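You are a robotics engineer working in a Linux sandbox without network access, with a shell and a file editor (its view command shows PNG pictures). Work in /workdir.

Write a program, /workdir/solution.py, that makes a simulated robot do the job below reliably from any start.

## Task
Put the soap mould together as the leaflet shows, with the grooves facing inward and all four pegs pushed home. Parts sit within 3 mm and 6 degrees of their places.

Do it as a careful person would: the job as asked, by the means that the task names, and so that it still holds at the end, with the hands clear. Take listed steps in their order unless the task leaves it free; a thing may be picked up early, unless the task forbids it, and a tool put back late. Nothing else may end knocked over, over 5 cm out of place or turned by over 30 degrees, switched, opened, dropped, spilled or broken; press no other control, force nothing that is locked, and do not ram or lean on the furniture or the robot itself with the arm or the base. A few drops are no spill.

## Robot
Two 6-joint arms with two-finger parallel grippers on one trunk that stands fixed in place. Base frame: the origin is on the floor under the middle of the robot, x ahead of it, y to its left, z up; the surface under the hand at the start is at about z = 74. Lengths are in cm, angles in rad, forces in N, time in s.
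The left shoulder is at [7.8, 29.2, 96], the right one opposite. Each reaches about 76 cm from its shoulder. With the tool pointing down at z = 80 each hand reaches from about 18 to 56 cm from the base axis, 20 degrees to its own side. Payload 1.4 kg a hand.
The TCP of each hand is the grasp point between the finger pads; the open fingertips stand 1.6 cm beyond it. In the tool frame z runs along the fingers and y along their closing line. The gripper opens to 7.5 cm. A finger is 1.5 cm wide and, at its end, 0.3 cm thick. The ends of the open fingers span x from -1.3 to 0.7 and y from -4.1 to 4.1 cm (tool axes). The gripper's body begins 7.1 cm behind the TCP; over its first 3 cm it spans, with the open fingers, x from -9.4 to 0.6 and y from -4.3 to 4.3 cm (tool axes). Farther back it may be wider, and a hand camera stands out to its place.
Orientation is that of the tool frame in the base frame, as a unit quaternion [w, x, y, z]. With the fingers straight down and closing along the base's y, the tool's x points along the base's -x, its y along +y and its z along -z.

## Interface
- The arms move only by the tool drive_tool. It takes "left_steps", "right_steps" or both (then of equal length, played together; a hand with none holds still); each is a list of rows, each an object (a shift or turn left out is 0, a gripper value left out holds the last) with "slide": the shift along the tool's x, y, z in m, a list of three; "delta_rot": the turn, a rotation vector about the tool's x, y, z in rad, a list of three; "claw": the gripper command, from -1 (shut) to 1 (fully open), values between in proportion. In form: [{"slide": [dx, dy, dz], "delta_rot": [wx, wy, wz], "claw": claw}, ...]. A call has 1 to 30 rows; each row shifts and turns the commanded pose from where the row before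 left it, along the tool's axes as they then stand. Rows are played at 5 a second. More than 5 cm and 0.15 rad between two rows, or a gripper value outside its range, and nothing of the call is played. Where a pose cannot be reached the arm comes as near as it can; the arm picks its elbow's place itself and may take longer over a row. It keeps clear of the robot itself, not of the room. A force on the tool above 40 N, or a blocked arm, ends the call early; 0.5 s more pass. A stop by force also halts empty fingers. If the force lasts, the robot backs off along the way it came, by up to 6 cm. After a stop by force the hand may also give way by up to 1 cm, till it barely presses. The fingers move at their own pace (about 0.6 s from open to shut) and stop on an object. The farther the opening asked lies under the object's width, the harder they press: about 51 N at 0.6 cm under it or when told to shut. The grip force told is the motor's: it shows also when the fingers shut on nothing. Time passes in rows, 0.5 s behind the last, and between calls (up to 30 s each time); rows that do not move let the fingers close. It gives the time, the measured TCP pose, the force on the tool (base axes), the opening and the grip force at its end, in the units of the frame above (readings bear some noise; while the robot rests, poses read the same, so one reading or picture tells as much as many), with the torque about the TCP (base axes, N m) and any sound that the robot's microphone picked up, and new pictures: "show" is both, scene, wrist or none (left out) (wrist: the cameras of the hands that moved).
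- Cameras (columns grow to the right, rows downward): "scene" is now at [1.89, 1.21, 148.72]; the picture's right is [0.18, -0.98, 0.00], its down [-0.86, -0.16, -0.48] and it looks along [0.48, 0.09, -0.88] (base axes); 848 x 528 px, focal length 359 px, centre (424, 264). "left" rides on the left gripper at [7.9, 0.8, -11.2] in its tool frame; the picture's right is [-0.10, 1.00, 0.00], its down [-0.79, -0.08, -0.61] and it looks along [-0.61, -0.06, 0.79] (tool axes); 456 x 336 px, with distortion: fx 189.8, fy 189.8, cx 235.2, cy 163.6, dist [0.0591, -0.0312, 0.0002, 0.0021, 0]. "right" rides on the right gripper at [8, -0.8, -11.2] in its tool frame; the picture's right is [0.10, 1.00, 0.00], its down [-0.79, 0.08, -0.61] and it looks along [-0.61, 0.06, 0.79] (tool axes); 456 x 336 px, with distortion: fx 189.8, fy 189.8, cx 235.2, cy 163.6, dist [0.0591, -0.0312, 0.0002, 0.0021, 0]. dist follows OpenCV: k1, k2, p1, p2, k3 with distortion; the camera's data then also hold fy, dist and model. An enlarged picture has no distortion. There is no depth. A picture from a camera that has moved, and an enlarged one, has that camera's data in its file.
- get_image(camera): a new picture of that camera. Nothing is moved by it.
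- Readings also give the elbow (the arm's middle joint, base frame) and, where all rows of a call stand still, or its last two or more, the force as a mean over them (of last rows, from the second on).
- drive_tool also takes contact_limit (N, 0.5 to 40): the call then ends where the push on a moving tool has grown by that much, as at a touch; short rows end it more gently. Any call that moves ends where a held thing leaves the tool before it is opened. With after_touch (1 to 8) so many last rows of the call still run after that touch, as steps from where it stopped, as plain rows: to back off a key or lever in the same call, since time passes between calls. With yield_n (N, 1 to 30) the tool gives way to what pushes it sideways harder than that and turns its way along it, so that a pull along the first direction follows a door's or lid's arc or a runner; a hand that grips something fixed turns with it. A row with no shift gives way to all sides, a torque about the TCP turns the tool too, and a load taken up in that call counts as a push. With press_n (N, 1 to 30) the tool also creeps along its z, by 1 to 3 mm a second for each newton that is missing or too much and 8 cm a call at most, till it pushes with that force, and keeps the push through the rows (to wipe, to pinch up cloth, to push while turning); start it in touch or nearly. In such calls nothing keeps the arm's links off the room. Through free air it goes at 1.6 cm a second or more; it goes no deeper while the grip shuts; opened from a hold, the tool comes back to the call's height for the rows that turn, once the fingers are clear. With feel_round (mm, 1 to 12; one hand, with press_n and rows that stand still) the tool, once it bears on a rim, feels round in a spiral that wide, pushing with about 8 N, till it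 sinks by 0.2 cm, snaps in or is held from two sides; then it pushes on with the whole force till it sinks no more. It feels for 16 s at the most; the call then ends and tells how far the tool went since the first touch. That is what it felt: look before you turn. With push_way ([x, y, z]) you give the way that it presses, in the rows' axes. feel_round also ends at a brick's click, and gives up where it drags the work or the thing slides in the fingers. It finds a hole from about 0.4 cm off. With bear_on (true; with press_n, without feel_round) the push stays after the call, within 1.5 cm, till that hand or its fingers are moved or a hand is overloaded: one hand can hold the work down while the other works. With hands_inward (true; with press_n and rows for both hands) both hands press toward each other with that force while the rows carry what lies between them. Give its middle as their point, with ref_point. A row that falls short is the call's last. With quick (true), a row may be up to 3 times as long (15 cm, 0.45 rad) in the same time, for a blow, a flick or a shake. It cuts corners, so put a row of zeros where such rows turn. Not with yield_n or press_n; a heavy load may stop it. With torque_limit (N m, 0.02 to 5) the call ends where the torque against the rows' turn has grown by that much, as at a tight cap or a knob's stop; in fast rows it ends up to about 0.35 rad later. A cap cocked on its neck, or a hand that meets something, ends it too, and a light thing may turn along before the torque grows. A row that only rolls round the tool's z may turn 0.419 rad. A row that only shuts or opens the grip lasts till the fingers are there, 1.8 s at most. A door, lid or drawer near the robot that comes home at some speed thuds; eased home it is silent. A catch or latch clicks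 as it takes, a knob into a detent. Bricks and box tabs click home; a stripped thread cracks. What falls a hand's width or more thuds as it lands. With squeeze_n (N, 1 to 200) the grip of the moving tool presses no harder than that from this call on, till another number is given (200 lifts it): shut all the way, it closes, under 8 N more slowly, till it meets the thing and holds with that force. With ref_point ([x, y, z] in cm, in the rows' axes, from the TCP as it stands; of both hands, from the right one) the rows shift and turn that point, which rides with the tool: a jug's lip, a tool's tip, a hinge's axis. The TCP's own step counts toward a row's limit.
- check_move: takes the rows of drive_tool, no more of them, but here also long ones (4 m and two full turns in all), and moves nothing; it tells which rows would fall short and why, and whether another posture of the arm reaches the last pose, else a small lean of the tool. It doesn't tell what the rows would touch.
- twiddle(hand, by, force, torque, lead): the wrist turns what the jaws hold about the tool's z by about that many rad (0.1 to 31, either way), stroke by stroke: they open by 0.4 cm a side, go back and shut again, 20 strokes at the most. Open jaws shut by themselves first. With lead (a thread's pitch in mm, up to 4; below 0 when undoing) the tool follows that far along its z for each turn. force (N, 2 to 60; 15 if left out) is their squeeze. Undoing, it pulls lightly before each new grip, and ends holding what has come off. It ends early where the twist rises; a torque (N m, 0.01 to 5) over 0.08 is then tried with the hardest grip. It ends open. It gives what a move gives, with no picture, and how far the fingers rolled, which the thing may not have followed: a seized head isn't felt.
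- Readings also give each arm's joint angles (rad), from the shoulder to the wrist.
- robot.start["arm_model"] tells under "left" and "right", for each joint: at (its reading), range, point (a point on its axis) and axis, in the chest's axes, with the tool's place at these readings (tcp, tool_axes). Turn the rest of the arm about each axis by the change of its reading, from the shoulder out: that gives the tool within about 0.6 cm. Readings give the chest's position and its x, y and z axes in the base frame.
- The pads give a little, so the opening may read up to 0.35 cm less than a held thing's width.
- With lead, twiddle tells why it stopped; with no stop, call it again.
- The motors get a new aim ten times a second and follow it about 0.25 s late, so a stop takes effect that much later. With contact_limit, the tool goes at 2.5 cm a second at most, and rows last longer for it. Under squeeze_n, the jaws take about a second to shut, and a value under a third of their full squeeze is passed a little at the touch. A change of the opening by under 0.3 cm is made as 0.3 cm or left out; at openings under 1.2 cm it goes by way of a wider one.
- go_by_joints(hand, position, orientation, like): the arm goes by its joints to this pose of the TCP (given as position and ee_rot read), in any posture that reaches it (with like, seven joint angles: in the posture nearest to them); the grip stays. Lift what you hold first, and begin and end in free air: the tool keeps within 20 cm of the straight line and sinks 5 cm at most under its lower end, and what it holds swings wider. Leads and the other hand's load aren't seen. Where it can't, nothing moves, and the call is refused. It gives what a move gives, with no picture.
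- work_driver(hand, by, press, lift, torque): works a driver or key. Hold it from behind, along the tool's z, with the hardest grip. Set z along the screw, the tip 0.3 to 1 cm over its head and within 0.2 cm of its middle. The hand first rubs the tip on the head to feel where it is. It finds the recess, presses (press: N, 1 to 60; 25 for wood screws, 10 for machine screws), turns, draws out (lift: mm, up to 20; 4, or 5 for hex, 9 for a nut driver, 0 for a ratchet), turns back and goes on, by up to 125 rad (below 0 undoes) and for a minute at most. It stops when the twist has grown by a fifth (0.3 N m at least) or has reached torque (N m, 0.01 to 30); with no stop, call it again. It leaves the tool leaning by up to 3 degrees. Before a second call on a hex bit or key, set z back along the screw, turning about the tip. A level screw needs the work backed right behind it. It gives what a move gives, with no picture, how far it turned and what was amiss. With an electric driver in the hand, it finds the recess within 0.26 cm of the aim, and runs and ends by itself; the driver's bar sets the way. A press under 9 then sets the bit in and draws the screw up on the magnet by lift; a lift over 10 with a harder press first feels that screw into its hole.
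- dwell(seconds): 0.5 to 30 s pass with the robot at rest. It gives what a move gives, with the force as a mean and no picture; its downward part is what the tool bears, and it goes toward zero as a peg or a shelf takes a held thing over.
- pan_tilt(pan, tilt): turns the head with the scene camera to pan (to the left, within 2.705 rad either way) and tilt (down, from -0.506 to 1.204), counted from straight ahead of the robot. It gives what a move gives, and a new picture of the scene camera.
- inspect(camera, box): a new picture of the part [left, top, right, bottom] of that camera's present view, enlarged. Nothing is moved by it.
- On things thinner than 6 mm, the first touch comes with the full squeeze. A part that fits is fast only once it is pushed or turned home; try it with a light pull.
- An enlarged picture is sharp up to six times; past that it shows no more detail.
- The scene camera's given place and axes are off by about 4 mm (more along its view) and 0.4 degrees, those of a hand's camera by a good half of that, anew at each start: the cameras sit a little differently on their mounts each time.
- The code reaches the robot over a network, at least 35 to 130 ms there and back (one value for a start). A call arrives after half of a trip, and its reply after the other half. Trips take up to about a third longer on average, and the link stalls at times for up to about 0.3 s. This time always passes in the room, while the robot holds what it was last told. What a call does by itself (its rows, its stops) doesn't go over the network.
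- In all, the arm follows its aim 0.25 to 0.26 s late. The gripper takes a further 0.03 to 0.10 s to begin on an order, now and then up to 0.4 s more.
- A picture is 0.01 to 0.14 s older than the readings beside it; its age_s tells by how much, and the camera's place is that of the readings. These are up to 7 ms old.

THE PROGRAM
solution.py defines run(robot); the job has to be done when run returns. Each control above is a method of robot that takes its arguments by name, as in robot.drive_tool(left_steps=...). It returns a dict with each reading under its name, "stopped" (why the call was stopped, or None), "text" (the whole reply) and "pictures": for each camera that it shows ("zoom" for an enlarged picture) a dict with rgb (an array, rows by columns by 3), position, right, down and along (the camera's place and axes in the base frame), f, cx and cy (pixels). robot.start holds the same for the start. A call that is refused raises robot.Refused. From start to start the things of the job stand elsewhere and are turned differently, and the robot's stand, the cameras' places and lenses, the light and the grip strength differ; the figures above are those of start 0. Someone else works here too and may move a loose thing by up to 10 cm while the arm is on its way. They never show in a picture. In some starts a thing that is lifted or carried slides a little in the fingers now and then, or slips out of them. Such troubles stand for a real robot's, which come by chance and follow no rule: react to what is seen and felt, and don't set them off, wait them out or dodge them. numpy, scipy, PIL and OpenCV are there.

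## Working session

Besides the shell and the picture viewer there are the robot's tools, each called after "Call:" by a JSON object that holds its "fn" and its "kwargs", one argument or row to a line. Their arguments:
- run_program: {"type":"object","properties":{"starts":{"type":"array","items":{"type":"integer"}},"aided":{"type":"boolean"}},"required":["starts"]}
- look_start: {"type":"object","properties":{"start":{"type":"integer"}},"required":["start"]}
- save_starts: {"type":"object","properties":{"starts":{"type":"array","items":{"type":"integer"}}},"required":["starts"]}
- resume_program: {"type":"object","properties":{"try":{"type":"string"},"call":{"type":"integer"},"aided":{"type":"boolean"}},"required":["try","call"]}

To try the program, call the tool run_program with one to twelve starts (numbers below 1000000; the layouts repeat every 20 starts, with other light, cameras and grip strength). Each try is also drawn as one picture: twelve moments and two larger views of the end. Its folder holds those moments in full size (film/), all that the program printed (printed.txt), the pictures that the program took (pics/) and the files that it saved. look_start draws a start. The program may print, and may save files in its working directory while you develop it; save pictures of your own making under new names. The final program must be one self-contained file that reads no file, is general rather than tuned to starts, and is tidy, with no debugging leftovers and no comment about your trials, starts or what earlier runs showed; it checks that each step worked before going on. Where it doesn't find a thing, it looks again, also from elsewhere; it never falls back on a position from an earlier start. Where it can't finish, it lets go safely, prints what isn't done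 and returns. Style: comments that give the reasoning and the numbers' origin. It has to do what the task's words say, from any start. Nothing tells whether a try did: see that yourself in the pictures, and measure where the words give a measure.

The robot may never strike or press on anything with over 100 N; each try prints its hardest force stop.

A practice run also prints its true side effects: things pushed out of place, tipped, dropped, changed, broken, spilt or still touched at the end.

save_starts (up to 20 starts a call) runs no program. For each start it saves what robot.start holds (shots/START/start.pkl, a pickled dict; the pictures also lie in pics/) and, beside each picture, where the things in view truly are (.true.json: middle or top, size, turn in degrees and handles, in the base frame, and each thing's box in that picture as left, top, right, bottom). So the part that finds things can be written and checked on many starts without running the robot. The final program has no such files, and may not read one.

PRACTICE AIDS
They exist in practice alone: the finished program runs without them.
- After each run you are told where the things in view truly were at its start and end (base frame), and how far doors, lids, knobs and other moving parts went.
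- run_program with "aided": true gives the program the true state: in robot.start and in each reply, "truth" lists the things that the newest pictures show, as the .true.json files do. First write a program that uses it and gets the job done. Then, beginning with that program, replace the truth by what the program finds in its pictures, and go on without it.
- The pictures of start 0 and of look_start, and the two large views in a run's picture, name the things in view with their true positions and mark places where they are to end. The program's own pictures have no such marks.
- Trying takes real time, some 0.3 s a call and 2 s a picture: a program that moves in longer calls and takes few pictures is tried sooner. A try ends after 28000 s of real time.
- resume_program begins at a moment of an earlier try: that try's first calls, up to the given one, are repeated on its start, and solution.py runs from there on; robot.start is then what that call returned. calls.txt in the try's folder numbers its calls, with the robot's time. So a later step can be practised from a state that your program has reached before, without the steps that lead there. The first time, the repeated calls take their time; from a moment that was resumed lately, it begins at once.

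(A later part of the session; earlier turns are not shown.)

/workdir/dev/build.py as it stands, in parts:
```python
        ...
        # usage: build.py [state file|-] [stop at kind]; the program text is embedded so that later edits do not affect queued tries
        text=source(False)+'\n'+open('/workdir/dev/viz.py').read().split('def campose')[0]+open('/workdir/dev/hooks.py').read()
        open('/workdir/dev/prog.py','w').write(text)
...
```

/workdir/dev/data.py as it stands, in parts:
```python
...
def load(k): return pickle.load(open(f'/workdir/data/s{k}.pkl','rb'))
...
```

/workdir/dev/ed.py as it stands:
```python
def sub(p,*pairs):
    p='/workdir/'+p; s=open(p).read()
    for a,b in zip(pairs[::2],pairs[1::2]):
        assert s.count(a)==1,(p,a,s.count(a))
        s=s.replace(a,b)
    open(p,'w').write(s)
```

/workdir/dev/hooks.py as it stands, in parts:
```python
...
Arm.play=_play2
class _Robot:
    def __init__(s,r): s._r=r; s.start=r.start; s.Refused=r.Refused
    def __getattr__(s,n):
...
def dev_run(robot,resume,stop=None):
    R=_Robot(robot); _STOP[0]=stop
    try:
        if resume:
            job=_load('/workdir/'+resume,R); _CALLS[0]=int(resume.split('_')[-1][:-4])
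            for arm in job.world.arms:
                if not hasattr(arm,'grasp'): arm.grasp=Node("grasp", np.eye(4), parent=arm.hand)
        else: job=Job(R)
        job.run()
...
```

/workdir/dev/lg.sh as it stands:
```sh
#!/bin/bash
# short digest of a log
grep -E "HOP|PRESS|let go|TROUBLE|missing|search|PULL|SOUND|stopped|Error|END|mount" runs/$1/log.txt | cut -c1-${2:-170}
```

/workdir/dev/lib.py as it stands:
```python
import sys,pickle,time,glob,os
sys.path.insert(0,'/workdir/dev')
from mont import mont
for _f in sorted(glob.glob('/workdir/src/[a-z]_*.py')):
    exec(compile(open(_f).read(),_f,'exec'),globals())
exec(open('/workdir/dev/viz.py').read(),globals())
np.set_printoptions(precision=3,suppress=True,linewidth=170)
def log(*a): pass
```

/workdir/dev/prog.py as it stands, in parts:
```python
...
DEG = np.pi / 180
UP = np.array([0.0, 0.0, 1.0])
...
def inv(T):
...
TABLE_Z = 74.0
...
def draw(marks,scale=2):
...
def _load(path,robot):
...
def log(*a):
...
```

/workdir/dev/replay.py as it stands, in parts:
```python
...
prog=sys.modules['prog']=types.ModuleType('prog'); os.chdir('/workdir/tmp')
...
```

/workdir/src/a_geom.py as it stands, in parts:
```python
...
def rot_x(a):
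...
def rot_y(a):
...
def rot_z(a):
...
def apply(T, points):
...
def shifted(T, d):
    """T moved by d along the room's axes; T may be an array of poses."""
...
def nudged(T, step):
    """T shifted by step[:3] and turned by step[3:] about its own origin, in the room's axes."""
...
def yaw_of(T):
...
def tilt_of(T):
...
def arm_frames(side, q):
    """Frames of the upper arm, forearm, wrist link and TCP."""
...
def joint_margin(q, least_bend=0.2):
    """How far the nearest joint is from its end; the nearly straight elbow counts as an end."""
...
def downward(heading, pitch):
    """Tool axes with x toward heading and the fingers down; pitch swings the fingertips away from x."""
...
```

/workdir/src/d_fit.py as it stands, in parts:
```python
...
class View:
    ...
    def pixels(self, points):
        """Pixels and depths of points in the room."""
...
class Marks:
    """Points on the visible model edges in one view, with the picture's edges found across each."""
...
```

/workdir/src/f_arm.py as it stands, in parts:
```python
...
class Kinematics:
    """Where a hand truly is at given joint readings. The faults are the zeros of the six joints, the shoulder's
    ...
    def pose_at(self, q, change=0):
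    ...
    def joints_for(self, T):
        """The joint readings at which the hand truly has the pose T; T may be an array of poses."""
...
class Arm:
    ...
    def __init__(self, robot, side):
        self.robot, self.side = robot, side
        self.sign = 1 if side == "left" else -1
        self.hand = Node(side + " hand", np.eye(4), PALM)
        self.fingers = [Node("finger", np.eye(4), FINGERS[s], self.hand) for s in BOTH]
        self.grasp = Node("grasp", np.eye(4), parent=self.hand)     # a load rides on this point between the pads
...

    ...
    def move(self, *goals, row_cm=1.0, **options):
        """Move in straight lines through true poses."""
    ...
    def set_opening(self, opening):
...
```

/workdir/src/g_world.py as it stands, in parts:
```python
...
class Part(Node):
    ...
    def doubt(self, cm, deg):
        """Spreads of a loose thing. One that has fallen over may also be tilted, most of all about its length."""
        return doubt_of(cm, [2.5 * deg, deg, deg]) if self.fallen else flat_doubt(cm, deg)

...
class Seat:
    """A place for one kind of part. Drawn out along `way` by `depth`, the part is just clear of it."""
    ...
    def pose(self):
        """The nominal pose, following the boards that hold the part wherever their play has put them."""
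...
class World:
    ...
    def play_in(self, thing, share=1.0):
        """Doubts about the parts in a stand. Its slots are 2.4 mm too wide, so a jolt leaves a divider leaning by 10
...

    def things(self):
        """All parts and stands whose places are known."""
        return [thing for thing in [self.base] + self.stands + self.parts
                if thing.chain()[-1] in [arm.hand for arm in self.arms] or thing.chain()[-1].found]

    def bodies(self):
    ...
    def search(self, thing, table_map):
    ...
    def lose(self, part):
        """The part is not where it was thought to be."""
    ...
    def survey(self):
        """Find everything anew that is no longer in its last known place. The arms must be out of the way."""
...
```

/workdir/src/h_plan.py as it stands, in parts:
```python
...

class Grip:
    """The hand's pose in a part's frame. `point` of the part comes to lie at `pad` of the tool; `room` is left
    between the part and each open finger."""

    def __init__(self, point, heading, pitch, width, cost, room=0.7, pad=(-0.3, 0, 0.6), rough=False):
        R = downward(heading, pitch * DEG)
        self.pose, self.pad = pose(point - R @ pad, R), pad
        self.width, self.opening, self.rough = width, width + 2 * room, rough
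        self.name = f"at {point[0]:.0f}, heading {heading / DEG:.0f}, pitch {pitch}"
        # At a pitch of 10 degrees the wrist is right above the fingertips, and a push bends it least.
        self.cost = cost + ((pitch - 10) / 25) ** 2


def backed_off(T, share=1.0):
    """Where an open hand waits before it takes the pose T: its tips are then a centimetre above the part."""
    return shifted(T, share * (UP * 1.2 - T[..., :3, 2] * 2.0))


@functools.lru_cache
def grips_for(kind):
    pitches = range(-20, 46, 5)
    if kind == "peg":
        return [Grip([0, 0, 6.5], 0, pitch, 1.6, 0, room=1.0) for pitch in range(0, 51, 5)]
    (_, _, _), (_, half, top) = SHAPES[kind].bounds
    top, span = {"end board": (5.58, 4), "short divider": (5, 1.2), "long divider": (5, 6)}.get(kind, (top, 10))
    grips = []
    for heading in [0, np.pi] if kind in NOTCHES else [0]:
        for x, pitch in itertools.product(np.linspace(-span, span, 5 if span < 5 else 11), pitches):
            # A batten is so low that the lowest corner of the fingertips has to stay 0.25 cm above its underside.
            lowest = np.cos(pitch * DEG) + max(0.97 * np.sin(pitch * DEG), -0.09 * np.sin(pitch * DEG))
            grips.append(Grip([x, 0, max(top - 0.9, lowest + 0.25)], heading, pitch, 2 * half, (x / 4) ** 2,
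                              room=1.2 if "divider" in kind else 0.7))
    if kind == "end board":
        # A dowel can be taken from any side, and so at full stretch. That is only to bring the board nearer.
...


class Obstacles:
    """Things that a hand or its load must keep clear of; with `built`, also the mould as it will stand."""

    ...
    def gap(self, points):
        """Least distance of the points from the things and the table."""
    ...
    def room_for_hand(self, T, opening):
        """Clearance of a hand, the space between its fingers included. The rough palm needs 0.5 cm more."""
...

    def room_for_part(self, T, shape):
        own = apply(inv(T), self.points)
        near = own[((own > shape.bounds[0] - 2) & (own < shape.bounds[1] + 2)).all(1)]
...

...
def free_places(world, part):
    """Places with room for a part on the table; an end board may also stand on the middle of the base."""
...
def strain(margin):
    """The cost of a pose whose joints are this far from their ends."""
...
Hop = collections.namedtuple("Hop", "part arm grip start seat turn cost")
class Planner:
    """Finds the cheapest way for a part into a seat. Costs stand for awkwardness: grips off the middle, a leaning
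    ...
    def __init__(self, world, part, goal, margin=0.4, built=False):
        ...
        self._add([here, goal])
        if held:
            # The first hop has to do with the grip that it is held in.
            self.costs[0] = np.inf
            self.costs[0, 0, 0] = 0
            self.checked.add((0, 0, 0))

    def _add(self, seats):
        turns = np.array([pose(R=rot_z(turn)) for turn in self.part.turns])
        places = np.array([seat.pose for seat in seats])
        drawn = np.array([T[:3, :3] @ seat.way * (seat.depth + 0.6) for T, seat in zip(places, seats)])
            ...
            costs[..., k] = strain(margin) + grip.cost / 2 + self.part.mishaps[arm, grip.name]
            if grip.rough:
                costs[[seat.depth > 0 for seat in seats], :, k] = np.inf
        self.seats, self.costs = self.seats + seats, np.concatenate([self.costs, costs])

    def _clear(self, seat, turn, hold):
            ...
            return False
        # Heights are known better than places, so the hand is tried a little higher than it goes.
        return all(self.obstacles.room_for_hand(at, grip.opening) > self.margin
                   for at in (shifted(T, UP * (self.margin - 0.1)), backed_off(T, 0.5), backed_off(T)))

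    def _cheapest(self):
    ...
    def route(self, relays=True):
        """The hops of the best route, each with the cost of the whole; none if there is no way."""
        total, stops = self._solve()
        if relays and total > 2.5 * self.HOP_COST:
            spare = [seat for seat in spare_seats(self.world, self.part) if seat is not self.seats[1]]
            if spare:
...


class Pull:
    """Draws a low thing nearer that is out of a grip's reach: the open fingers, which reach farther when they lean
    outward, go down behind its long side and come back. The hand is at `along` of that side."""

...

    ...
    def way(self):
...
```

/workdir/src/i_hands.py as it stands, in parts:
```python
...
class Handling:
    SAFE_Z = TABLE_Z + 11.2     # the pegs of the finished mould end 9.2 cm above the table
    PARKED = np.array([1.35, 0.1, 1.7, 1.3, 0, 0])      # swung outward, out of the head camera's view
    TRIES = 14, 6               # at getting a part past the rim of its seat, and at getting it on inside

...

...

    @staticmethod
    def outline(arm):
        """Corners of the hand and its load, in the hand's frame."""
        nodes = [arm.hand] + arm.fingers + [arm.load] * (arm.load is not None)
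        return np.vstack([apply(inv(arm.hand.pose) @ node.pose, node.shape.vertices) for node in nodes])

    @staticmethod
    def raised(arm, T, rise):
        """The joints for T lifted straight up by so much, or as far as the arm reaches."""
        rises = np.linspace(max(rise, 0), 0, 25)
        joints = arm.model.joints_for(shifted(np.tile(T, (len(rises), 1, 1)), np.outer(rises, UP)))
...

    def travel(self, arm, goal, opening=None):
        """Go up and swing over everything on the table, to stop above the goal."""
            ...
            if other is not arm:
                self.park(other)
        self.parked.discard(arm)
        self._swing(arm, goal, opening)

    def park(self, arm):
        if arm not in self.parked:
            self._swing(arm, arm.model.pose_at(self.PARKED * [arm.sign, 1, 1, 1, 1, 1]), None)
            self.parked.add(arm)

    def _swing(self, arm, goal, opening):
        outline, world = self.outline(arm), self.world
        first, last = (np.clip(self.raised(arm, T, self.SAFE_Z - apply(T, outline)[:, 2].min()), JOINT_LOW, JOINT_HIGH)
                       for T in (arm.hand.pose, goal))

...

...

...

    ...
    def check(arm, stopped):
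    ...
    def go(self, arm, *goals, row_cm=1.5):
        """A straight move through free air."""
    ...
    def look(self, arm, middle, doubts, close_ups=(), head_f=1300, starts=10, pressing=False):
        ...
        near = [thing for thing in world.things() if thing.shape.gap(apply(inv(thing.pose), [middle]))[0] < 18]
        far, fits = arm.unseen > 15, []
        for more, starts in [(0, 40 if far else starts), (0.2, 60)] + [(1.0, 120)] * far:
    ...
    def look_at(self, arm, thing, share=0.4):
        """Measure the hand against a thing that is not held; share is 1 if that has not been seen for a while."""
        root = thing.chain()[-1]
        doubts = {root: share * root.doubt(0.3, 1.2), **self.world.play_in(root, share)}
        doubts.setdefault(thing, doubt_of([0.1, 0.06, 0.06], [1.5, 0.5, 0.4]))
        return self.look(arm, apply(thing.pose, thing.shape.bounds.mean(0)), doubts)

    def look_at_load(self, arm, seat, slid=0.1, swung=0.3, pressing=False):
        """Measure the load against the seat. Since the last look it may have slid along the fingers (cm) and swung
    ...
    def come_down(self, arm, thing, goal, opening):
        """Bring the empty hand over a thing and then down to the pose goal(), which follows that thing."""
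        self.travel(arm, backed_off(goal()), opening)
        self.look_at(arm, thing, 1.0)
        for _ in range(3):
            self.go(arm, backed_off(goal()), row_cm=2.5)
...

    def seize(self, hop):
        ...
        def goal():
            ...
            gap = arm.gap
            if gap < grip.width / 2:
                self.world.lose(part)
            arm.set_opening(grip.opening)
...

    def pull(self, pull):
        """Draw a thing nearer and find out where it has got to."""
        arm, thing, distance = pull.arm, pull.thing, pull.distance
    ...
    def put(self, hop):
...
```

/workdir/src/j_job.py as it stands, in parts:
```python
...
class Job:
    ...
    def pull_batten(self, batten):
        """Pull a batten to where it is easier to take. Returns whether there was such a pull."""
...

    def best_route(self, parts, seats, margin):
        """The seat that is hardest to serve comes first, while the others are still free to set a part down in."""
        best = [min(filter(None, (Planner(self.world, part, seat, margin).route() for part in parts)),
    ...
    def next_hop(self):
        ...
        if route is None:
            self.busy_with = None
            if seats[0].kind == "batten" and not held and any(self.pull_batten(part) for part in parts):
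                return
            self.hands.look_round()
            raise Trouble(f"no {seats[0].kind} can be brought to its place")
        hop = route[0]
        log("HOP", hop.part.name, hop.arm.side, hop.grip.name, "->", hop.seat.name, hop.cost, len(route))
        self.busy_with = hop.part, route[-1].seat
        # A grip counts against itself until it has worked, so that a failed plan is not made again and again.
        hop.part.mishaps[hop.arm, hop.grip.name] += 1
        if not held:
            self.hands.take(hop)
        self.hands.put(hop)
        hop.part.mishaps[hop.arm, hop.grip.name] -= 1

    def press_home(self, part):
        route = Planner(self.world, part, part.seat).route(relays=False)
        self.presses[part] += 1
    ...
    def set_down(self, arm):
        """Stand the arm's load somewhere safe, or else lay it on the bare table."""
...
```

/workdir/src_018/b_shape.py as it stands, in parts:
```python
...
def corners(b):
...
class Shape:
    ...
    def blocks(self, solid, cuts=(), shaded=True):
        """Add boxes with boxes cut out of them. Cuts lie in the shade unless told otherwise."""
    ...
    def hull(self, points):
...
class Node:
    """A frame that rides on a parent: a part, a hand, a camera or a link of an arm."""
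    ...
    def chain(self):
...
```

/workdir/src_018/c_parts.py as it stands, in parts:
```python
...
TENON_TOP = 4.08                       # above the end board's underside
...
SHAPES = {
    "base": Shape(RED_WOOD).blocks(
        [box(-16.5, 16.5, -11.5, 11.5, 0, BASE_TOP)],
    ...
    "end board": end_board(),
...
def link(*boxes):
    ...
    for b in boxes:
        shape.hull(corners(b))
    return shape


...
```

```bash
cd /workdir && python - <<'EOF'
import sys; sys.path.insert(0,'dev')
from ed import sub
sub('src/c_parts.py','''        shape.hull(corners(b))
    return shape
''','''        shape.blocks([b])
    return shape
''')
sub('src/h_plan.py',
'''    between the part and each open finger."""

    def __init__(self, point, heading, pitch, width, cost, room=0.7, pad=(-0.3, 0, 0.6), rough=False):
        R = downward(heading, pitch * DEG)
        self.pose, self.pad = pose(point - R @ pad, R), pad
        self.width, self.opening, self.rough = width, width + 2 * room, rough
        self.name = f"at {point[0]:.0f}, heading {heading / DEG:.0f}, pitch {pitch}"
''','''    between the part and each open finger. The hand comes from above when the part is turned by `lying`."""

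    def __init__(self, point, heading, pitch, width, cost, room=0.7, pad=(-0.3, 0, 0.6), rough=False, lying=None):
        self.flat, self.attitude = lying is not None, np.eye(3) if lying is None else lying
        R = self.attitude.T @ downward(heading, pitch * DEG)
        self.pose, self.pad = pose(point - R @ pad, R), pad
        self.width, self.opening, self.rough = width, width + 2 * room, rough
        self.name = f"{'flat ' * self.flat}at {point[0]:.0f}, heading {heading / DEG:.0f}, pitch {pitch}"
''',
'''    """Where an open hand waits before it takes the pose T: its tips are then a centimetre above the part."""
    return shifted(T, share * (UP * 1.2 - T[..., :3, 2] * 2.0))
''','''    """Where an open hand waits before it takes the pose T: its tips are then a centimetre above the part."""
    up_between_fingers = UP - T[..., :3, 1] * T[..., 2, 1, None]
    return shifted(T, share * (up_between_fingers * 1.2 - T[..., :3, 2] * 2.0))


def tips_below_pad(pitch):
    """How far the lowest corner of the fingertips lies below a grip's usual pad point."""
    return np.cos(pitch * DEG) + max(0.97 * np.sin(pitch * DEG), -0.09 * np.sin(pitch * DEG))


def hand_shapes(T, opening):
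    return [(T, PALM)] + [(T @ pose([0, s * opening / 2, 0]), FINGERS[s]) for s in BOTH]


def gap_between(these, those):
    """Least distance between two lists of (pose, shape)."""
    return min(b.gap(apply(inv(B) @ A, a.points)).min()
               for one, other in ((these, those), (those, these)) for A, a in one for B, b in other)
''',
'''            # A batten is so low that the lowest corner of the fingertips has to stay 0.25 cm above its underside.
            lowest = np.cos(pitch * DEG) + max(0.97 * np.sin(pitch * DEG), -0.09 * np.sin(pitch * DEG))
            grips.append(Grip([x, 0, max(top - 0.9, lowest + 0.25)], heading, pitch, 2 * half, (x / 4) ** 2,
                              room=1.2 if "divider" in kind else 0.7))
''','''            # A batten is so low that the fingertips have to be kept 0.25 cm above its underside.
            grips.append(Grip([x, 0, max(top - 0.9, tips_below_pad(pitch) + 0.25)], heading, pitch, 2 * half,
                              (x / 4) ** 2, room=1.2 if "divider" in kind else 0.7))
''',
'''class Obstacles:
''','''# Where a lying part offers two parallel faces to the pads: place along it, and their heights in the upright part.
FLAT_SPOTS = {
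    "end board": [(x, 0, 5.58) for x in (-2.5, 0, 2.5)] + [(s * 9.6, 2.1, TENON_TOP) for s in BOTH],
    "side board": [(x, 0, 5) for x in range(-14, 15, 2)],
    "long divider": [(x, 0, 5) for x in (-9.8, -4.9, 0, 4.9, 9.8)],
    "short divider": [(x, 0, 5) for x in (-6, -4.5, 0, 4.5, 6)],
    "batten": [(x, 0, 1.3) for x in range(-12, 13, 3)],
}


@functools.lru_cache
def flat_grips_for(kind):
    """Grips on a part that lies on its side."""
    shape, grips = SHAPES[kind], []
    for heading, pitch in itertools.product((0, np.pi), range(-30, 46, 15)):
        if kind == "peg":
            # The shank lies 0.6 cm above the table, and the fingertips have to reach past its middle.
            grips += [Grip([0.45 - tips_below_pad(pitch), 0, z], heading, pitch, 0.85, (pitch / 15) ** 2,
                           lying=rot_y(np.pi / 2)) for z in (2.0, 3.0)]
            continue
        half = shape.bounds[1, 1]
        above = tips_below_pad(pitch) + min(0.5 * half, 0.25) - half
        grips += [Grip([x, face * above, (low + high) / 2], heading, pitch, high - low,
                       (x / 5) ** 2 + (pitch / 60 / half) ** 2, room=0.55, lying=rot_x(face * np.pi / 2))
                  for face in BOTH for x, low, high in FLAT_SPOTS[kind]]
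    return [grip for grip in grips if gap_between(hand_shapes(grip.pose, grip.width + 0.5), [(np.eye(4), shape)]) > 0.15]


class Obstacles:
''',
'''        if held:
            # The first hop has to do with the grip that it is held in.
            self.costs[0] = np.inf
            self.costs[0, 0, 0] = 0
            self.checked.add((0, 0, 0))
''','''        if held:
            self.start_with(0)

    def start_with(self, hold):
        """The part is already in this hold, so the first hop has to do with it."""
        self.costs[0] = np.inf
        self.costs[0, 0, hold] = 0
        self.checked.add((0, 0, hold))
''',
'''            if grip.rough:
                costs[[seat.depth > 0 for seat in seats], :, k] = np.inf
''','''            costs[[grip.flat or grip.rough and seat.depth > 0 for seat in seats], :, k] = np.inf
''',
'''        if relays and total > 2.5 * self.HOP_COST:
''','''        if relays and total > 2.5 * self.HOP_COST and len(self.seats) == 2:
''',
'''class Pull:
''','''class Handover:
    """No one grip both picks a lying part up and stands it on its edge. So one hand takes it across its height and
    holds it out, upright or leaning, and the other takes it from there by its top."""

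    WAIT = 3.5          # the empty hand comes and leaves by a pose backed off this many times as far as usual

    def __init__(self, world, part, goal, margin):
        self.world, self.part, self.margin = world, part, margin
        lean = rot_y if part.kind == "peg" else rot_x
        self.places = np.array([pose([x, y, TABLE_Z + z], rot_z(yaw * DEG) @ lean(tilt * DEG)) for x, y, z, yaw, tilt
                                in itertools.product((32, 39, 46), (-12, 0, 12), (18, 24), range(0, 360, 15), range(-60, 61, 15))])
        self.planner = Planner(world, part, goal, margin)
        self.give = self.take = self.place = None

    def _strain(self, arm, hands):
        joints = [arm.model.joints_for(T) for T in (hands, backed_off(hands, self.WAIT))]
        return strain(np.minimum(*map(joint_margin, joints)))

    def _picks(self, arm):
        """The best few grips, with their costs, in which the arm can pick the part up."""
        if any(other.load is self.part for other in self.world.arms):
            return [(0.0, arm.grip)] if arm.load is self.part else []
        rated = []
        for grip in flat_grips_for(self.part.kind):
            T = self.part.pose @ grip.pose
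            margin = joint_margin(arm.model.joints_for(np.array([T, backed_off(T)]))).min()
            cost = strain(margin) + grip.cost / 2 + self.part.mishaps[arm, grip.name]
            if cost < np.inf and self.planner.obstacles.lets_in(T, grip.opening, self.margin):
                rated.append((cost, grip))
        return sorted(rated, key=lambda pick: pick[0])[:12]

    def _options(self):
        """Pairs of holds that meet at some place, with their cost and that of each place."""
        for giver, taker in itertools.permutations(self.world.arms):
            gives = [(cost + self._strain(giver, self.places @ grip.pose), grip) for cost, grip in self._picks(giver)]
            for hold, (arm, grip) in enumerate(self.planner.holds):
                if gives and arm is taker and not grip.rough and grip.cost < 4:
                    for turn in self.part.turns:
                        taking = self._strain(taker, self.places @ pose(R=rot_z(turn)) @ grip.pose)
                        taking += grip.cost + self.part.mishaps[arm, grip.name]
                        for giving, flat in gives:
                            best = np.argpartition(giving + taking, 6)[:6]
                            yield ((giving + taking)[best].min(), Hop(self.part, giver, flat, 0, None, 0, 0), hold, turn,
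                                   sorted(best, key=lambda k: giving[k] + taking[k]))

    def _passes(self, hop, place, others):
        """Whether a hand keeps clear of the others, and of the table, on its way between a grip and its rest."""
        T = place @ pose(R=rot_z(hop.start)) @ hop.grip.pose
        model, opening = hop.arm.model, hop.grip.opening
        waiting = model.joints_for(backed_off(T, self.WAIT))
        near = [backed_off(T, share) for share in (0, 1, 2)]
        far = [model.pose_at(q) for q in np.linspace(waiting, hop.arm.resting, 14)]
        return (joint_margin(waiting) > 0.03
                and all((apply(at, PALM.vertices).min(0) > [18, -99, SAFE_Z + 1]).all() for at in (T, far[0]))
                and all(gap_between(hand_shapes(at, opening), others[1:]) > 1.0 for at in near)
                and all(gap_between(hand_shapes(at, opening), others) > 2.5 for at in far))

    def plan(self):
        """Choose both grips and the meeting place. Returns whether there is a way."""
        usable = functools.lru_cache(lambda hold: self.planner.start_with(hold) or bool(self.planner.route()))
        for cost, give, hold, turn, places in sorted(self._options(), key=lambda option: option[0])[:1500]:
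            take = Hop(self.part, *self.planner.holds[hold], turn, None, 0, cost)

            def shapes(hop, place):
                return [(place, self.part.shape)] + hand_shapes(place @ pose(R=rot_z(hop.start)) @ hop.grip.pose, hop.grip.opening)

            if cost < np.inf and gap_between(shapes(give, np.eye(4))[1:], shapes(take, np.eye(4))[1:]) > 1.0 and usable(hold):
                for place in self.places[places]:
                    if self._passes(give, place, shapes(take, place)) and self._passes(take, place, shapes(give, place)):
                        self.give, self.take, self.place = give, take, place
                        return True
        return False


class Pull:
''',
'''        # Heights are known better than places, so the hand is tried a little higher than it goes.
        return all(self.obstacles.room_for_hand(at, grip.opening) > self.margin
                   for at in (shifted(T, UP * (self.margin - 0.1)), backed_off(T, 0.5), backed_off(T)))
''','''        return self.obstacles.lets_in(T, grip.opening, self.margin)
''',
'''    def room_for_part(self, T, shape):
''','''    def lets_in(self, T, opening, margin):
        """Whether a hand can come down to T. Heights are known better than places, so it is tried a little higher."""
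        return all(self.room_for_hand(at, opening) > margin
                   for at in (shifted(T, UP * max(margin - 0.05, 0)), backed_off(T, 0.5), backed_off(T)))

    def room_for_part(self, T, shape):
''',
'''class Grip:
''','''SAFE_Z = TABLE_Z + 11.2     # hands travel above this; the pegs of the finished mould end 9.2 cm above the table


class Grip:
''')
sub('src/f_arm.py','''        self.sign = 1 if side == "left" else -1
''','''        self.sign = 1 if side == "left" else -1
        self.resting = np.array([self.sign * 1.35, 0.1, 1.7, 1.3, 0, 0])    # swung out of the head camera's view
''')
sub('src/i_hands.py',
'''    SAFE_Z = TABLE_Z + 11.2     # the pegs of the finished mould end 9.2 cm above the table
    PARKED = np.array([1.35, 0.1, 1.7, 1.3, 0, 0])      # swung outward, out of the head camera's view
''','',
'arm.model.pose_at(self.PARKED * [arm.sign, 1, 1, 1, 1, 1])','arm.model.pose_at(arm.resting)',
'''                self.park(other)
        self.parked.discard(arm)
        self._swing''','''                self.park(other)
        self._swing''',
'''        outline, world = self.outline(arm), self.world
''','''        self.parked.discard(arm)
        outline, world = self.outline(arm), self.world
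''',
'''        root = thing.chain()[-1]
        doubts = {root: share * root.doubt(0.3, 1.2), **self.world.play_in(root, share)}
''','''        root = thing.chain()[-1]
        if self.world.holder(thing):
            doubts = {thing: share * doubt_of(0.3, 1.5)}
        else:
            doubts = {root: share * root.doubt(0.3, 1.2), **self.world.play_in(root, share)}
''',
'''        self.travel(arm, backed_off(goal()), opening)
        self.look_at(arm, thing, 1.0)
''','''        if self.world.holder(thing):
            self._swing(arm, backed_off(goal(), Handover.WAIT), opening)
        else:
            self.travel(arm, backed_off(goal()), opening)
        self.look_at(arm, thing, 1.0)
''',
'''            if gap < grip.width / 2:
''','''            if gap < grip.width / 2 and not self.world.holder(part):
''',
'''    def pull(self, pull):
''','''    def hand_over(self, plan):
        """Pick up a lying part, if it is not yet held, and pass it upright to the other hand."""
        giver, part = plan.give.arm, plan.part
        if giver.load is None:
            self.take(plan.give)
        air = Seat("the air", part.kind, None, plan.place)
        self.travel(giver, plan.place @ giver.grip.pose)
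        self.look_at_load(giver, air, 0.35, 2.0)
        self.go(giver, plan.place @ giver.grip.pose)
        try:
            self.seize(plan.take)
        except Trouble:
            plan.take.arm.move(backed_off(plan.take.arm.hand.pose, plan.WAIT))
            self.park(plan.take.arm)
            raise
        giver.load = None
        giver.set_opening(giver.grip.opening + 0.8)
        self.go(giver, backed_off(giver.hand.pose, plan.WAIT))
        self.park(giver)

    def pull(self, pull):
''')
s=open('src/i_hands.py').read().replace('self.SAFE_Z','SAFE_Z')
s+='''
    def lay_down(self, arm):
        """The last resort: lower the load on to a free stretch of the table, the way it was taken, and let go."""
        part, grip, obstacles = arm.load, arm.grip, Obstacles(self.world, [arm.load])
        turned = part.shape.vertices @ grip.attitude.T
        hovering = pose([*-turned[:, :2].mean(0), 0.6 - turned[:, 2].min()], grip.attitude)
        places = sorted((seat.pose @ hovering for seat in free_places(self.world, part)),
                        key=lambda T: -joint_margin(arm.model.joints_for(T @ grip.pose)))
        hand = next(T @ grip.pose for T in places if obstacles.room_for_part(T, part.shape) > 0.5
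                    and obstacles.lets_in(T @ grip.pose, grip.opening, 0.4))
        self.travel(arm, hand)
        arm.move(hand, shifted(hand, UP * -0.6))
        arm.set_opening(grip.opening)
        self.world.lose(part)
        arm.load = None
        self.go(arm, backed_off(arm.hand.pose))
'''
open('src/i_hands.py','w').write(s)
sub('src/g_world.py',
'''    def things(self):
''','''    def holder(self, thing):
        """The arm that holds a thing, if any."""
        return next((arm for arm in self.arms if arm.hand in thing.chain()), None)

    def things(self):
''',
'if thing.chain()[-1] in [arm.hand for arm in self.arms] or thing.chain()[-1].found]','if self.holder(thing) or thing.chain()[-1].found]',
'doubt_of(cm, [2.5 * deg, deg, deg]) if self.fallen','doubt_of(1.3 * cm, [2.5 * deg, deg, deg]) if self.fallen')
sub('src/j_job.py',
'''            self.busy_with = None
            if seats[0].kind == "batten" and not held and any(self.pull_batten(part) for part in parts):
                return
''','''            self.busy_with = None
            if any(self.stand_up(part, seats[0]) for part in parts if part.fallen):
                return
            if held:
                return self.set_down(world.holder(held[0]))
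            if seats[0].kind == "batten" and any(self.pull_batten(part) for part in parts if not part.fallen):
                return
''',
'''    def press_home(self, part):
''','''    def stand_up(self, part, seat):
        """Get a part that has fallen over into a hand, upright. Returns whether there was a way."""
        plans = (Handover(self.world, part, seat, margin) for margin in (0.3, 0.1, -0.1))
        plan = next((plan for plan in plans if plan.plan()), None)
        if plan is not None:
            log("HANDOVER", part.name, plan.margin, plan.give.arm.side, plan.give.grip.name, "->", plan.take.grip.name, plan.take.start / DEG, plan.take.cost, plan.place[:3, 3], yaw_of(plan.place) / DEG, tilt_of(plan.place) / DEG)
            with self.trying(plan.give), self.trying(plan.take):
                self.hands.hand_over(plan)
            part.fallen = False
        return plan is not None

    def press_home(self, part):
''',
'''        # A grip counts against itself until it has worked, so that a failed plan is not made again and again.
        hop.part.mishaps[hop.arm, hop.grip.name] += 1
        if not held:
            self.hands.take(hop)
        self.hands.put(hop)
        hop.part.mishaps[hop.arm, hop.grip.name] -= 1
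''','''        with self.trying(hop):
            if not held:
                self.hands.take(hop)
            self.hands.put(hop)
''',
'''    def best_route(self, parts, seats, margin):
''','''    @staticmethod
    @contextlib.contextmanager
    def trying(hop):
        """A grip counts against itself until it has worked, so that a failed plan is not made again and again."""
        hop.part.mishaps[hop.arm, hop.grip.name] += 1
        yield
        hop.part.mishaps[hop.arm, hop.grip.name] -= 1

    def best_route(self, parts, seats, margin):
''')
EOF
cat > dev/fall0.py <<'EOF'
# offline: survey with recorded tiles, then plan a hand-over
import sys,json,glob
sys.path.insert(0,'/workdir/dev')
from replay import *
def pics(run,first,n=6):
    out=[]
    for f in sorted(glob.glob(f'/workdir/runs/{run}/pics/*_zoom.png')):
        if int(f.split('/')[-1].split('_')[0])>=first and len(out)<n:
            d=json.load(open(f[:-3]+'json')); d['rgb']=cv2.imread(f)[:,:,::-1].copy(); out.append(d)
    return out
def upgrade(job):
    for p in [job.world.base]+job.world.stands+job.world.parts:
        p.__dict__.setdefault('fallen',False); p.__dict__.setdefault('mishaps',collections.Counter())
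    for a in job.world.arms:
        if not hasattr(a,'model'): a.model=Kinematics(a.side); a.resting=np.array([a.sign*1.35,0.1,1.7,1.3,0,0])
def show(world,things,name='a'):
    ims=[]
    for t in things:
        v=max(world.map.views,key=lambda v:np.minimum(v.pixels(t.pose[:3,3])[0],v.size-v.pixels(t.pose[:3,3])[0]).min())
        m=Marks(v,[t],world.bodies(),4); m.search(np.full(len(m.uv),4.)); ims.append(prog.draw(m,1))
    cv2.imwrite(f'/workdir/tmp/{name}.png',np.hstack(ims)[:,:,::-1])
if __name__=='__main__':
    run,call,first=sys.argv[1],sys.argv[2],int(sys.argv[3])
    r=R(); job=prog._load(f'/workdir/runs/{run}/state_{call}.pkl',r); upgrade(job); w=job.world; r.pics=pics(run,first)
    prog._LOG=sys.stdout
    for a in w.arms:
        if a.lost_load: w.lose(a.load); a.load=None
        a.hand.local=a.model.pose_at(a.resting)
        for n,f in zip(a.links,arm_frames(a.side,a.resting)): n.local=f
    t0=time.time(); w.survey(); print('survey',time.time()-t0)
    fallen=[p for p in w.parts if p.fallen]; show(w,fallen)
    for p in fallen:
        seat=next(s for st in w.steps for s in st if s.kind==p.kind and s.part is None)
        t0=time.time(); print('route',len(Planner(w,p,seat).route()),time.time()-t0)
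        for margin in (0.3,0.1,-0.1):
            t0=time.time(); H=Handover(w,p,seat,margin); ok=H.plan(); print(margin,ok,time.time()-t0,[(a.side,[(round(float(c),1),g.name) for c,g in H._picks(a)[:3]]) for a in w.arms])
            if ok: print(H.give.arm.side,H.give.grip.name,'->',H.take.grip.name,H.take.start,H.take.cost,H.place[:3,3],yaw_of(H.place)/DEG,tilt_of(H.place)/DEG); break
EOF
python dev/fall0.py 018_start32 52 67
```

```text
   6 fallen 202/0.56 202/0.56 134/0.55 112/0.42 112/0.42
   6 search end board 2 0.56 True [56.05 -16.35 74.89] -173.75 79.02
survey 6.06728982925415
route 2 1.1757051944732666
0.3 True 1.1506390571594238 [('left', []), ('right', [(1.4, 'flat at -2, heading 0, pitch 15'), (1.9, 'flat at 10, heading 0, pitch 15'), (1.9, 'flat at 10, heading 0, pitch 0')])]
right flat at -2, heading 0, pitch 15 -> at 2, heading 180, pitch 5 0.0 1.6816308713077586 [ 32. -12.  92.] -165.0 29.99999999999999
```

View /workdir/tmp/a.png

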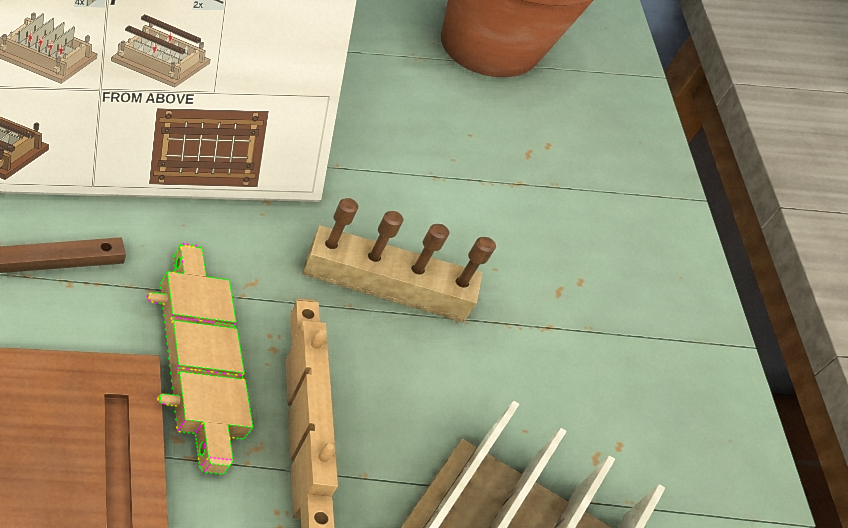

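```bash
cd /workdir && python - <<'EOF'
import sys; sys.path.insert(0,'dev')
from ed import sub
sub('dev/hooks.py','''class _Robot:
''','''# practice drops: dev/drops.json maps a start to {"stop": kind, "drops": [[kind, nth lift of that kind, rise, tilt, shift]]}
import json as _json
_CFG=_json.load(open('/workdir/dev/drops.json')).get(_os.getcwd().split('start')[-1],{}); _LIFTS=collections.Counter()
_take=Handling.take
def _take2(self,hop):
    _take(self,hop); _LIFTS[hop.part.kind]+=1; arm=hop.arm
    for kind,n,rise,tilt,shift in _CFG.get('drops',[]):
        if (kind,n)==(hop.part.kind,_LIFTS[kind]):
            T=arm.model.pose_at(self.raised(arm,arm.hand.pose,rise)); ax=hop.part.pose[:3,0] if kind!='peg' else arm.hand.pose[:3,1]
            arm.move(T,nudged(T,np.r_[shift,0,ax*tilt*DEG]),row_cm=2.5); log('DROP',hop.part.name)
            arm.set_opening(4); arm.set_opening(0); self.check(arm,None)
Handling.take=_take2
class _Robot:
''','''    R=_Robot(robot); _STOP[0]=stop
''','''    R=_Robot(robot); _STOP[0]=stop or _CFG.get('stop')
''','''            for arm in job.world.arms:
                if not hasattr(arm,'grasp'): arm.grasp=Node("grasp", np.eye(4), parent=arm.hand)
''','''            _CFG.pop('drops',None)
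''')
EOF
cat > dev/drops.json <<'EOF'
{"33":{"stop":"peg","drops":[["end board",1,6,30,[0,0]],["side board",2,6,-30,[0,0]]]},
 "34":{"stop":"peg","drops":[["end board",2,7,-30,[0,0]],["side board",1,7,30,[0,0]]]}}
EOF
sed -i 's/HOP|PRESS/HOP|HANDOVER|DROP|SET DOWN|fallen|wide|PRESS/' dev/lg.sh; python dev/build.py -
```

```text
(no output)
```

Call:
{"fn": "run_program", "kwargs": {
  "starts": [33,34]
}}

```text
start 33: the program ran to its end; ended at 80 s after 63 calls; force stops 0; side effects: none; picture: runs/019_start33/film.png
truly, at the start (base frame, cm): soap mould base middle [40.5, 22.0, 74.9], turned 87.0 degrees; mould end board middle [53.6, 0.3, 77.6], turned -81.0 degrees; mould side board middle [48.2, 42.0, 76.5], turned 3.0 degrees; long divider middle [43.2, 53.8, 77.1], turned -1.0 degrees; top batten middle [62.2, 20.2, 74.6], turned -85.0 degrees; mould end board middle [37.8, -6.6, 77.6], turned -97.0 degrees; mould side board middle [45.8, 47.6, 76.5], turned -5.0 degrees; long divider middle [43.3, 58.0, 77.1], turned -1.0 degrees; top batten middle [54.3, 67.8, 74.6], turned 172.0 degrees; short divider middle [38.3, -15.4, 77.1], turned -93.0 degrees; mould peg middle [58.9, -7.1, 78.2], turned -121.0 degrees; short divider middle [38.1, -19.1, 77.1], turned -93.0 degrees; mould peg middle [57.0, -10.3, 78.2], turned -121.0 degrees; short divider middle [37.9, -22.8, 77.1], turned -93.0 degrees; mould peg middle [55.1, -13.5, 78.2], turned -121.0 degrees; short divider middle [37.8, -26.5, 77.1], turned -93.0 degrees
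truly, at the end (base frame, cm): soap mould base middle [40.5, 22.0, 74.9], turned 87.0 degrees; mould end board middle [53.6, 0.3, 77.6], turned -81.0 degrees; mould side board middle [48.2, 42.0, 76.5], turned 3.0 degrees; long divider middle [43.2, 53.8, 77.1], turned -1.0 degrees; top batten middle [62.2, 20.2, 74.6], turned -85.0 degrees; mould end board middle [37.8, -6.6, 77.6], turned -97.0 degrees; mould side board middle [45.8, 47.6, 76.5], turned -5.0 degrees; long divider middle [43.3, 58.0, 77.1], turned -1.0 degrees; top batten middle [54.3, 67.8, 74.6], turned 172.0 degrees; short divider middle [38.3, -15.4, 77.1], turned -93.0 degrees; mould peg middle [58.9, -7.1, 78.2], turned -121.0 degrees; short divider middle [38.1, -19.1, 77.1], turned -93.0 degrees; mould peg middle [57.0, -10.3, 78.2], turned -121.0 degrees; short divider middle [37.9, -22.8, 77.1], turned -93.0 degrees; mould peg middle [55.1, -13.5, 78.2], turned -121.0 degrees; short divider middle [37.8, -26.5, 77.1], turned -93.0 degrees
Trouble: can't multiply sequence by non-int of type 'numpy.bool'
Trouble: can't multiply sequence by non-int of type 'numpy.bool'
Trouble: can't multiply sequence by non-int of type 'numpy.bool'
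Trouble: can't multiply sequence by non-int of type 'numpy.bool'
Trouble: can't multiply sequence by non-int of type 'numpy.bool'
Trouble: can't multiply sequence by non-int of type 'numpy.bool'
Not done: end board at (-13, 0), end board at (13, 0), side board at (0, -8), side board at (0, 8), peg at (-13, -9), peg at (-13, 9), peg at (13, -9), peg at (13, 9), long divider at (0, -3), long divider at (0, 3), short divider at (-7, 0), short divider at (-2, 0), short divider at (2, 0), short divider at (7, 0), batten at (0, -5), batten at (0, 5)

start 34: the program ran to its end; ended at 80 s after 63 calls; force stops 0; side effects: none; picture: runs/019_start34/film.png
truly, at the start (base frame, cm): soap mould base middle [43.6, 20.7, 74.9], turned -101.0 degrees; mould end board middle [62.1, -10.3, 77.6], turned 13.0 degrees; mould side board middle [46.4, 42.3, 76.5], turned 0.0 degrees; long divider middle [46.6, 52.6, 77.1], turned 9.0 degrees; top batten middle [63.9, 24.3, 74.6], turned -100.0 degrees; mould end board middle [40.2, -4.4, 77.6], turned -92.0 degrees; mould side board middle [47.7, 46.9, 76.5], turned 0.0 degrees; long divider middle [46.0, 56.7, 77.1], turned 9.0 degrees; top batten middle [50.4, 69.1, 74.6], turned -24.0 degrees; short divider middle [35.1, -12.3, 77.1], turned -77.0 degrees; mould peg middle [52.4, -16.5, 78.2], turned -76.0 degrees; short divider middle [35.9, -15.9, 77.1], turned -77.0 degrees; mould peg middle [53.3, -20.1, 78.2], turned -76.0 degrees; short divider middle [36.8, -19.5, 77.1], turned -77.0 degrees; mould peg middle [54.2, -23.7, 78.2], turned -76.0 degrees; short divider middle [37.6, -23.1, 77.1], turned -77.0 degrees
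truly, at the end (base frame, cm): soap mould base middle [43.6, 20.7, 74.9], turned -101.0 degrees; mould end board middle [62.1, -10.3, 77.6], turned 13.0 degrees; mould side board middle [46.4, 42.3, 76.5], turned 0.0 degrees; long divider middle [46.6, 52.6, 77.1], turned 9.0 degrees; top batten middle [63.9, 24.3, 74.6], turned -100.0 degrees; mould end board middle [40.2, -4.4, 77.6], turned -92.0 degrees; mould side board middle [47.7, 46.9, 76.5], turned 0.0 degrees; long divider middle [46.0, 56.7, 77.1], turned 9.0 degrees; top batten middle [50.4, 69.1, 74.6], turned -24.0 degrees; short divider middle [35.1, -12.3, 77.1], turned -77.0 degrees; mould peg middle [52.4, -16.5, 78.2], turned -76.0 degrees; short divider middle [35.9, -15.9, 77.1], turned -77.0 degrees; mould peg middle [53.3, -20.1, 78.2], turned -76.0 degrees; short divider middle [36.8, -19.5, 77.1], turned -77.0 degrees; mould peg middle [54.2, -23.7, 78.2], turned -76.0 degrees; short divider middle [37.6, -23.1, 77.1], turned -77.0 degrees
Trouble: can't multiply sequence by non-int of type 'numpy.bool'
Trouble: can't multiply sequence by non-int of type 'numpy.bool'
Trouble: can't multiply sequence by non-int of type 'numpy.bool'
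Trouble: can't multiply sequence by non-int of type 'numpy.bool'
Trouble: can't multiply sequence by non-int of type 'numpy.bool'
Trouble: can't multiply sequence by non-int of type 'numpy.bool'
Not done: end board at (-13, 0), end board at (13, 0), side board at (0, -8), side board at (0, 8), peg at (-13, -9), peg at (-13, 9), peg at (13, -9), peg at (13, 9), long divider at (0, -3), long divider at (0, 3), short divider at (-7, 0), short divider at (-2, 0), short divider at (2, 0), short divider at (7, 0), batten at (0, -5), batten at (0, 5)
```

```bash
cd /workdir && sed -i 's/far, fits = arm.unseen > 15, \[\]/far, fits = bool(arm.unseen > 15), []/' src/i_hands.py && cat dev/job0.py dev/fake.py | head -120
```

```text
from plan0 import *
import lib
out=[]
lib.log=lambda *a: out.append(' '.join(f'{x:.1f}' if isinstance(x,float) else str(x) for x in a)) if a[0] in('PULL','PULL base') else None
class Ghost:
    wary=True
    def pull(s,p): p.thing.pose=p.outcome(p.distance)
    def take(s,h):
        if h.part.seat: h.part.seat.release()
    def put(s,h):
        h.part.pose=h.seat.pose@pose(R=rot_z(h.turn)); s.s+=h.arm.side[0].upper()+('*' if h.grip.rough else '')+h.grip.name.split()[-1]
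        if h.seat.parent is not None: h.seat.take(h.part)
        s.s+=f':{h.cost:.0f} ' if h.seat is J.busy_with[1] else '>'
for k in map(int,sys.argv[1:]):
    W=restored(k); J=Job(W.robot); J.world=W; J.hands=G=Ghost(); G.s=''; t0=time.time(); out.clear()
    while J.arrange(): pass
    try:
        for i in range(40):
            if not J.open_seats(): break
            n=J.open_seats()[0].kind; J.next_hop()
            if not J.open_seats() or J.open_seats()[0].kind!=n: G.s+='| '
    except Trouble as e: G.s+=str(e)
    print(k,G.s,f'{time.time()-t0:.0f}s',*['\n      '+'; '.join(out)]*bool(out),flush=True)
from data import *
class Fake:
    def __init__(s,k):
        s.D=load(k); s.start=pickle.load(open(f'/workdir/shots/{k}/start.pkl','rb')); s.tiles=[p for n,p in s.D if n=='tile']; s.i=0
    def pan_tilt(s,**k): return {'pictures':{'scene':dict(s.D)['scene']}}
    def inspect(s,camera,box):
        s.i+=1; return {'pictures':{'zoom':s.tiles[(s.i-1)%6]}}
def park(W):
    for a in W.arms:
        q=np.array([a.sign*1.35,.1,1.7,1.3,0,0]); a.hand.local=tool_pose(a.side,q)
        for n,f in zip(a.links,arm_frames(a.side,q)): n.local=f
def surveyed(k):
    R=Fake(k); W=World(R); park(W); W.turn_head(); W.survey(); return W
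if __name__=='__main__':
  for k in map(int,sys.argv[1:]):
    t0=time.time(); W=surveyed(k); tr=truths(dict(W.robot.D)['truth'])
    pairs=[(T,min(W.of_kind(n) or [W.base],key=lambda p:apart(p.pose,T)[0])) for n,T in tr]
    A=np.array([T[:2,3] for T,p in pairs]); B=np.array([p.pose[:2,3] for T,p in pairs]); a,b=A-A.mean(0),B-B.mean(0); th=np.arctan2((a[:,0]*b[:,1]-a[:,1]*b[:,0]).sum(),(a*b).sum())
    e=np.linalg.norm(a@rot_z(th)[:2,:2].T-b,axis=1); ye=[abs(min((wrap(yaw_of(p.pose)+t-yaw_of(T)-th) for t in p.turns),key=abs))/DEG*(p.kind!='peg') for T,p in pairs]
    print(k,[t.name for t in W.loose() if not t.found],f'max {e.max():.2f} {pairs[e.argmax()][1].name} yaw {max(ye):.1f} {pairs[np.argmax(ye)][1].name} lean {max(tilt_of(p.pose) for p in W.parts)/DEG:.1f} {time.time()-t0:.0f}s',flush=True)
    pickle.dump(({p.name:p.local for p in [W.base,W.head]+W.stands+W.parts}),open(f'/workdir/data/w{k}.pkl','wb'))
```

```bash
cd /workdir/dev && cat lib.py | head; (python fake.py 0 1 2 3 4 5 6 7 8 9 > ../tmp/f1.txt 2>&1 &  python fake.py 10 11 12 13 14 15 16 17 18 19 > ../tmp/f2.txt 2>&1; wait); cat ../tmp/f1.txt ../tmp/f2.txt | cut -c1-150; cd .. ; python dev/build.py - ; python -m pyflakes dev/prog.py 2>&1 | head
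```

```text
import sys,pickle,time,glob,os
sys.path.insert(0,'/workdir/dev')
from mont import mont
for _f in sorted(glob.glob('/workdir/src/[a-z]_*.py')):
    exec(compile(open(_f).read(),_f,'exec'),globals())
exec(open('/workdir/dev/viz.py').read(),globals())
np.set_printoptions(precision=3,suppress=True,linewidth=170)
def log(*a): pass
0 [] max 0.18 batten 1 yaw 0.5 end board 1 lean 0.3 14s
1 [] max 0.13 batten 1 yaw 0.4 end board 1 lean 0.3 17s
2 [] max 0.17 batten 1 yaw 0.5 batten 2 lean 0.4 18s
3 [] max 0.17 batten 1 yaw 0.5 long divider 1 lean 0.3 19s
4 [] max 0.17 long divider 1 yaw 0.5 short divider 3 lean 0.4 16s
5 [] max 0.15 long divider 1 yaw 0.4 long divider 1 lean 0.3 15s
6 [] max 0.13 peg 4 yaw 0.3 long divider 1 lean 0.3 17s
7 [] max 0.14 batten 1 yaw 0.5 side board 1 lean 0.5 16s
8 [] max 0.14 long divider 1 yaw 0.4 batten 2 lean 0.3 16s
9 [] max 0.11 peg 4 yaw 0.4 long divider 1 lean 0.3 18s
10 [] max 0.17 batten 1 yaw 0.4 end board 2 lean 0.7 15s
11 [] max 0.13 batten 1 yaw 0.4 side board 1 lean 0.3 17s
12 [] max 0.15 batten 2 yaw 0.5 batten 2 lean 0.3 15s
13 [] max 0.18 batten 1 yaw 0.5 batten 2 lean 0.5 16s
14 [] max 0.18 long divider 2 yaw 0.4 batten 1 lean 0.6 16s
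15 [] max 0.16 short divider 1 yaw 0.5 end board 2 lean 0.5 15s
16 [] max 0.15 batten 2 yaw 0.4 batten 1 lean 0.6 16s
17 [] max 0.09 end board 1 yaw 0.5 end board 1 lean 0.2 19s
18 [] max 0.12 side board 1 yaw 0.5 side board 1 lean 0.5 19s
19 [] max 0.09 long divider 2 yaw 0.4 batten 2 lean 0.4 18s
python3.13: No module named pyflakes
```

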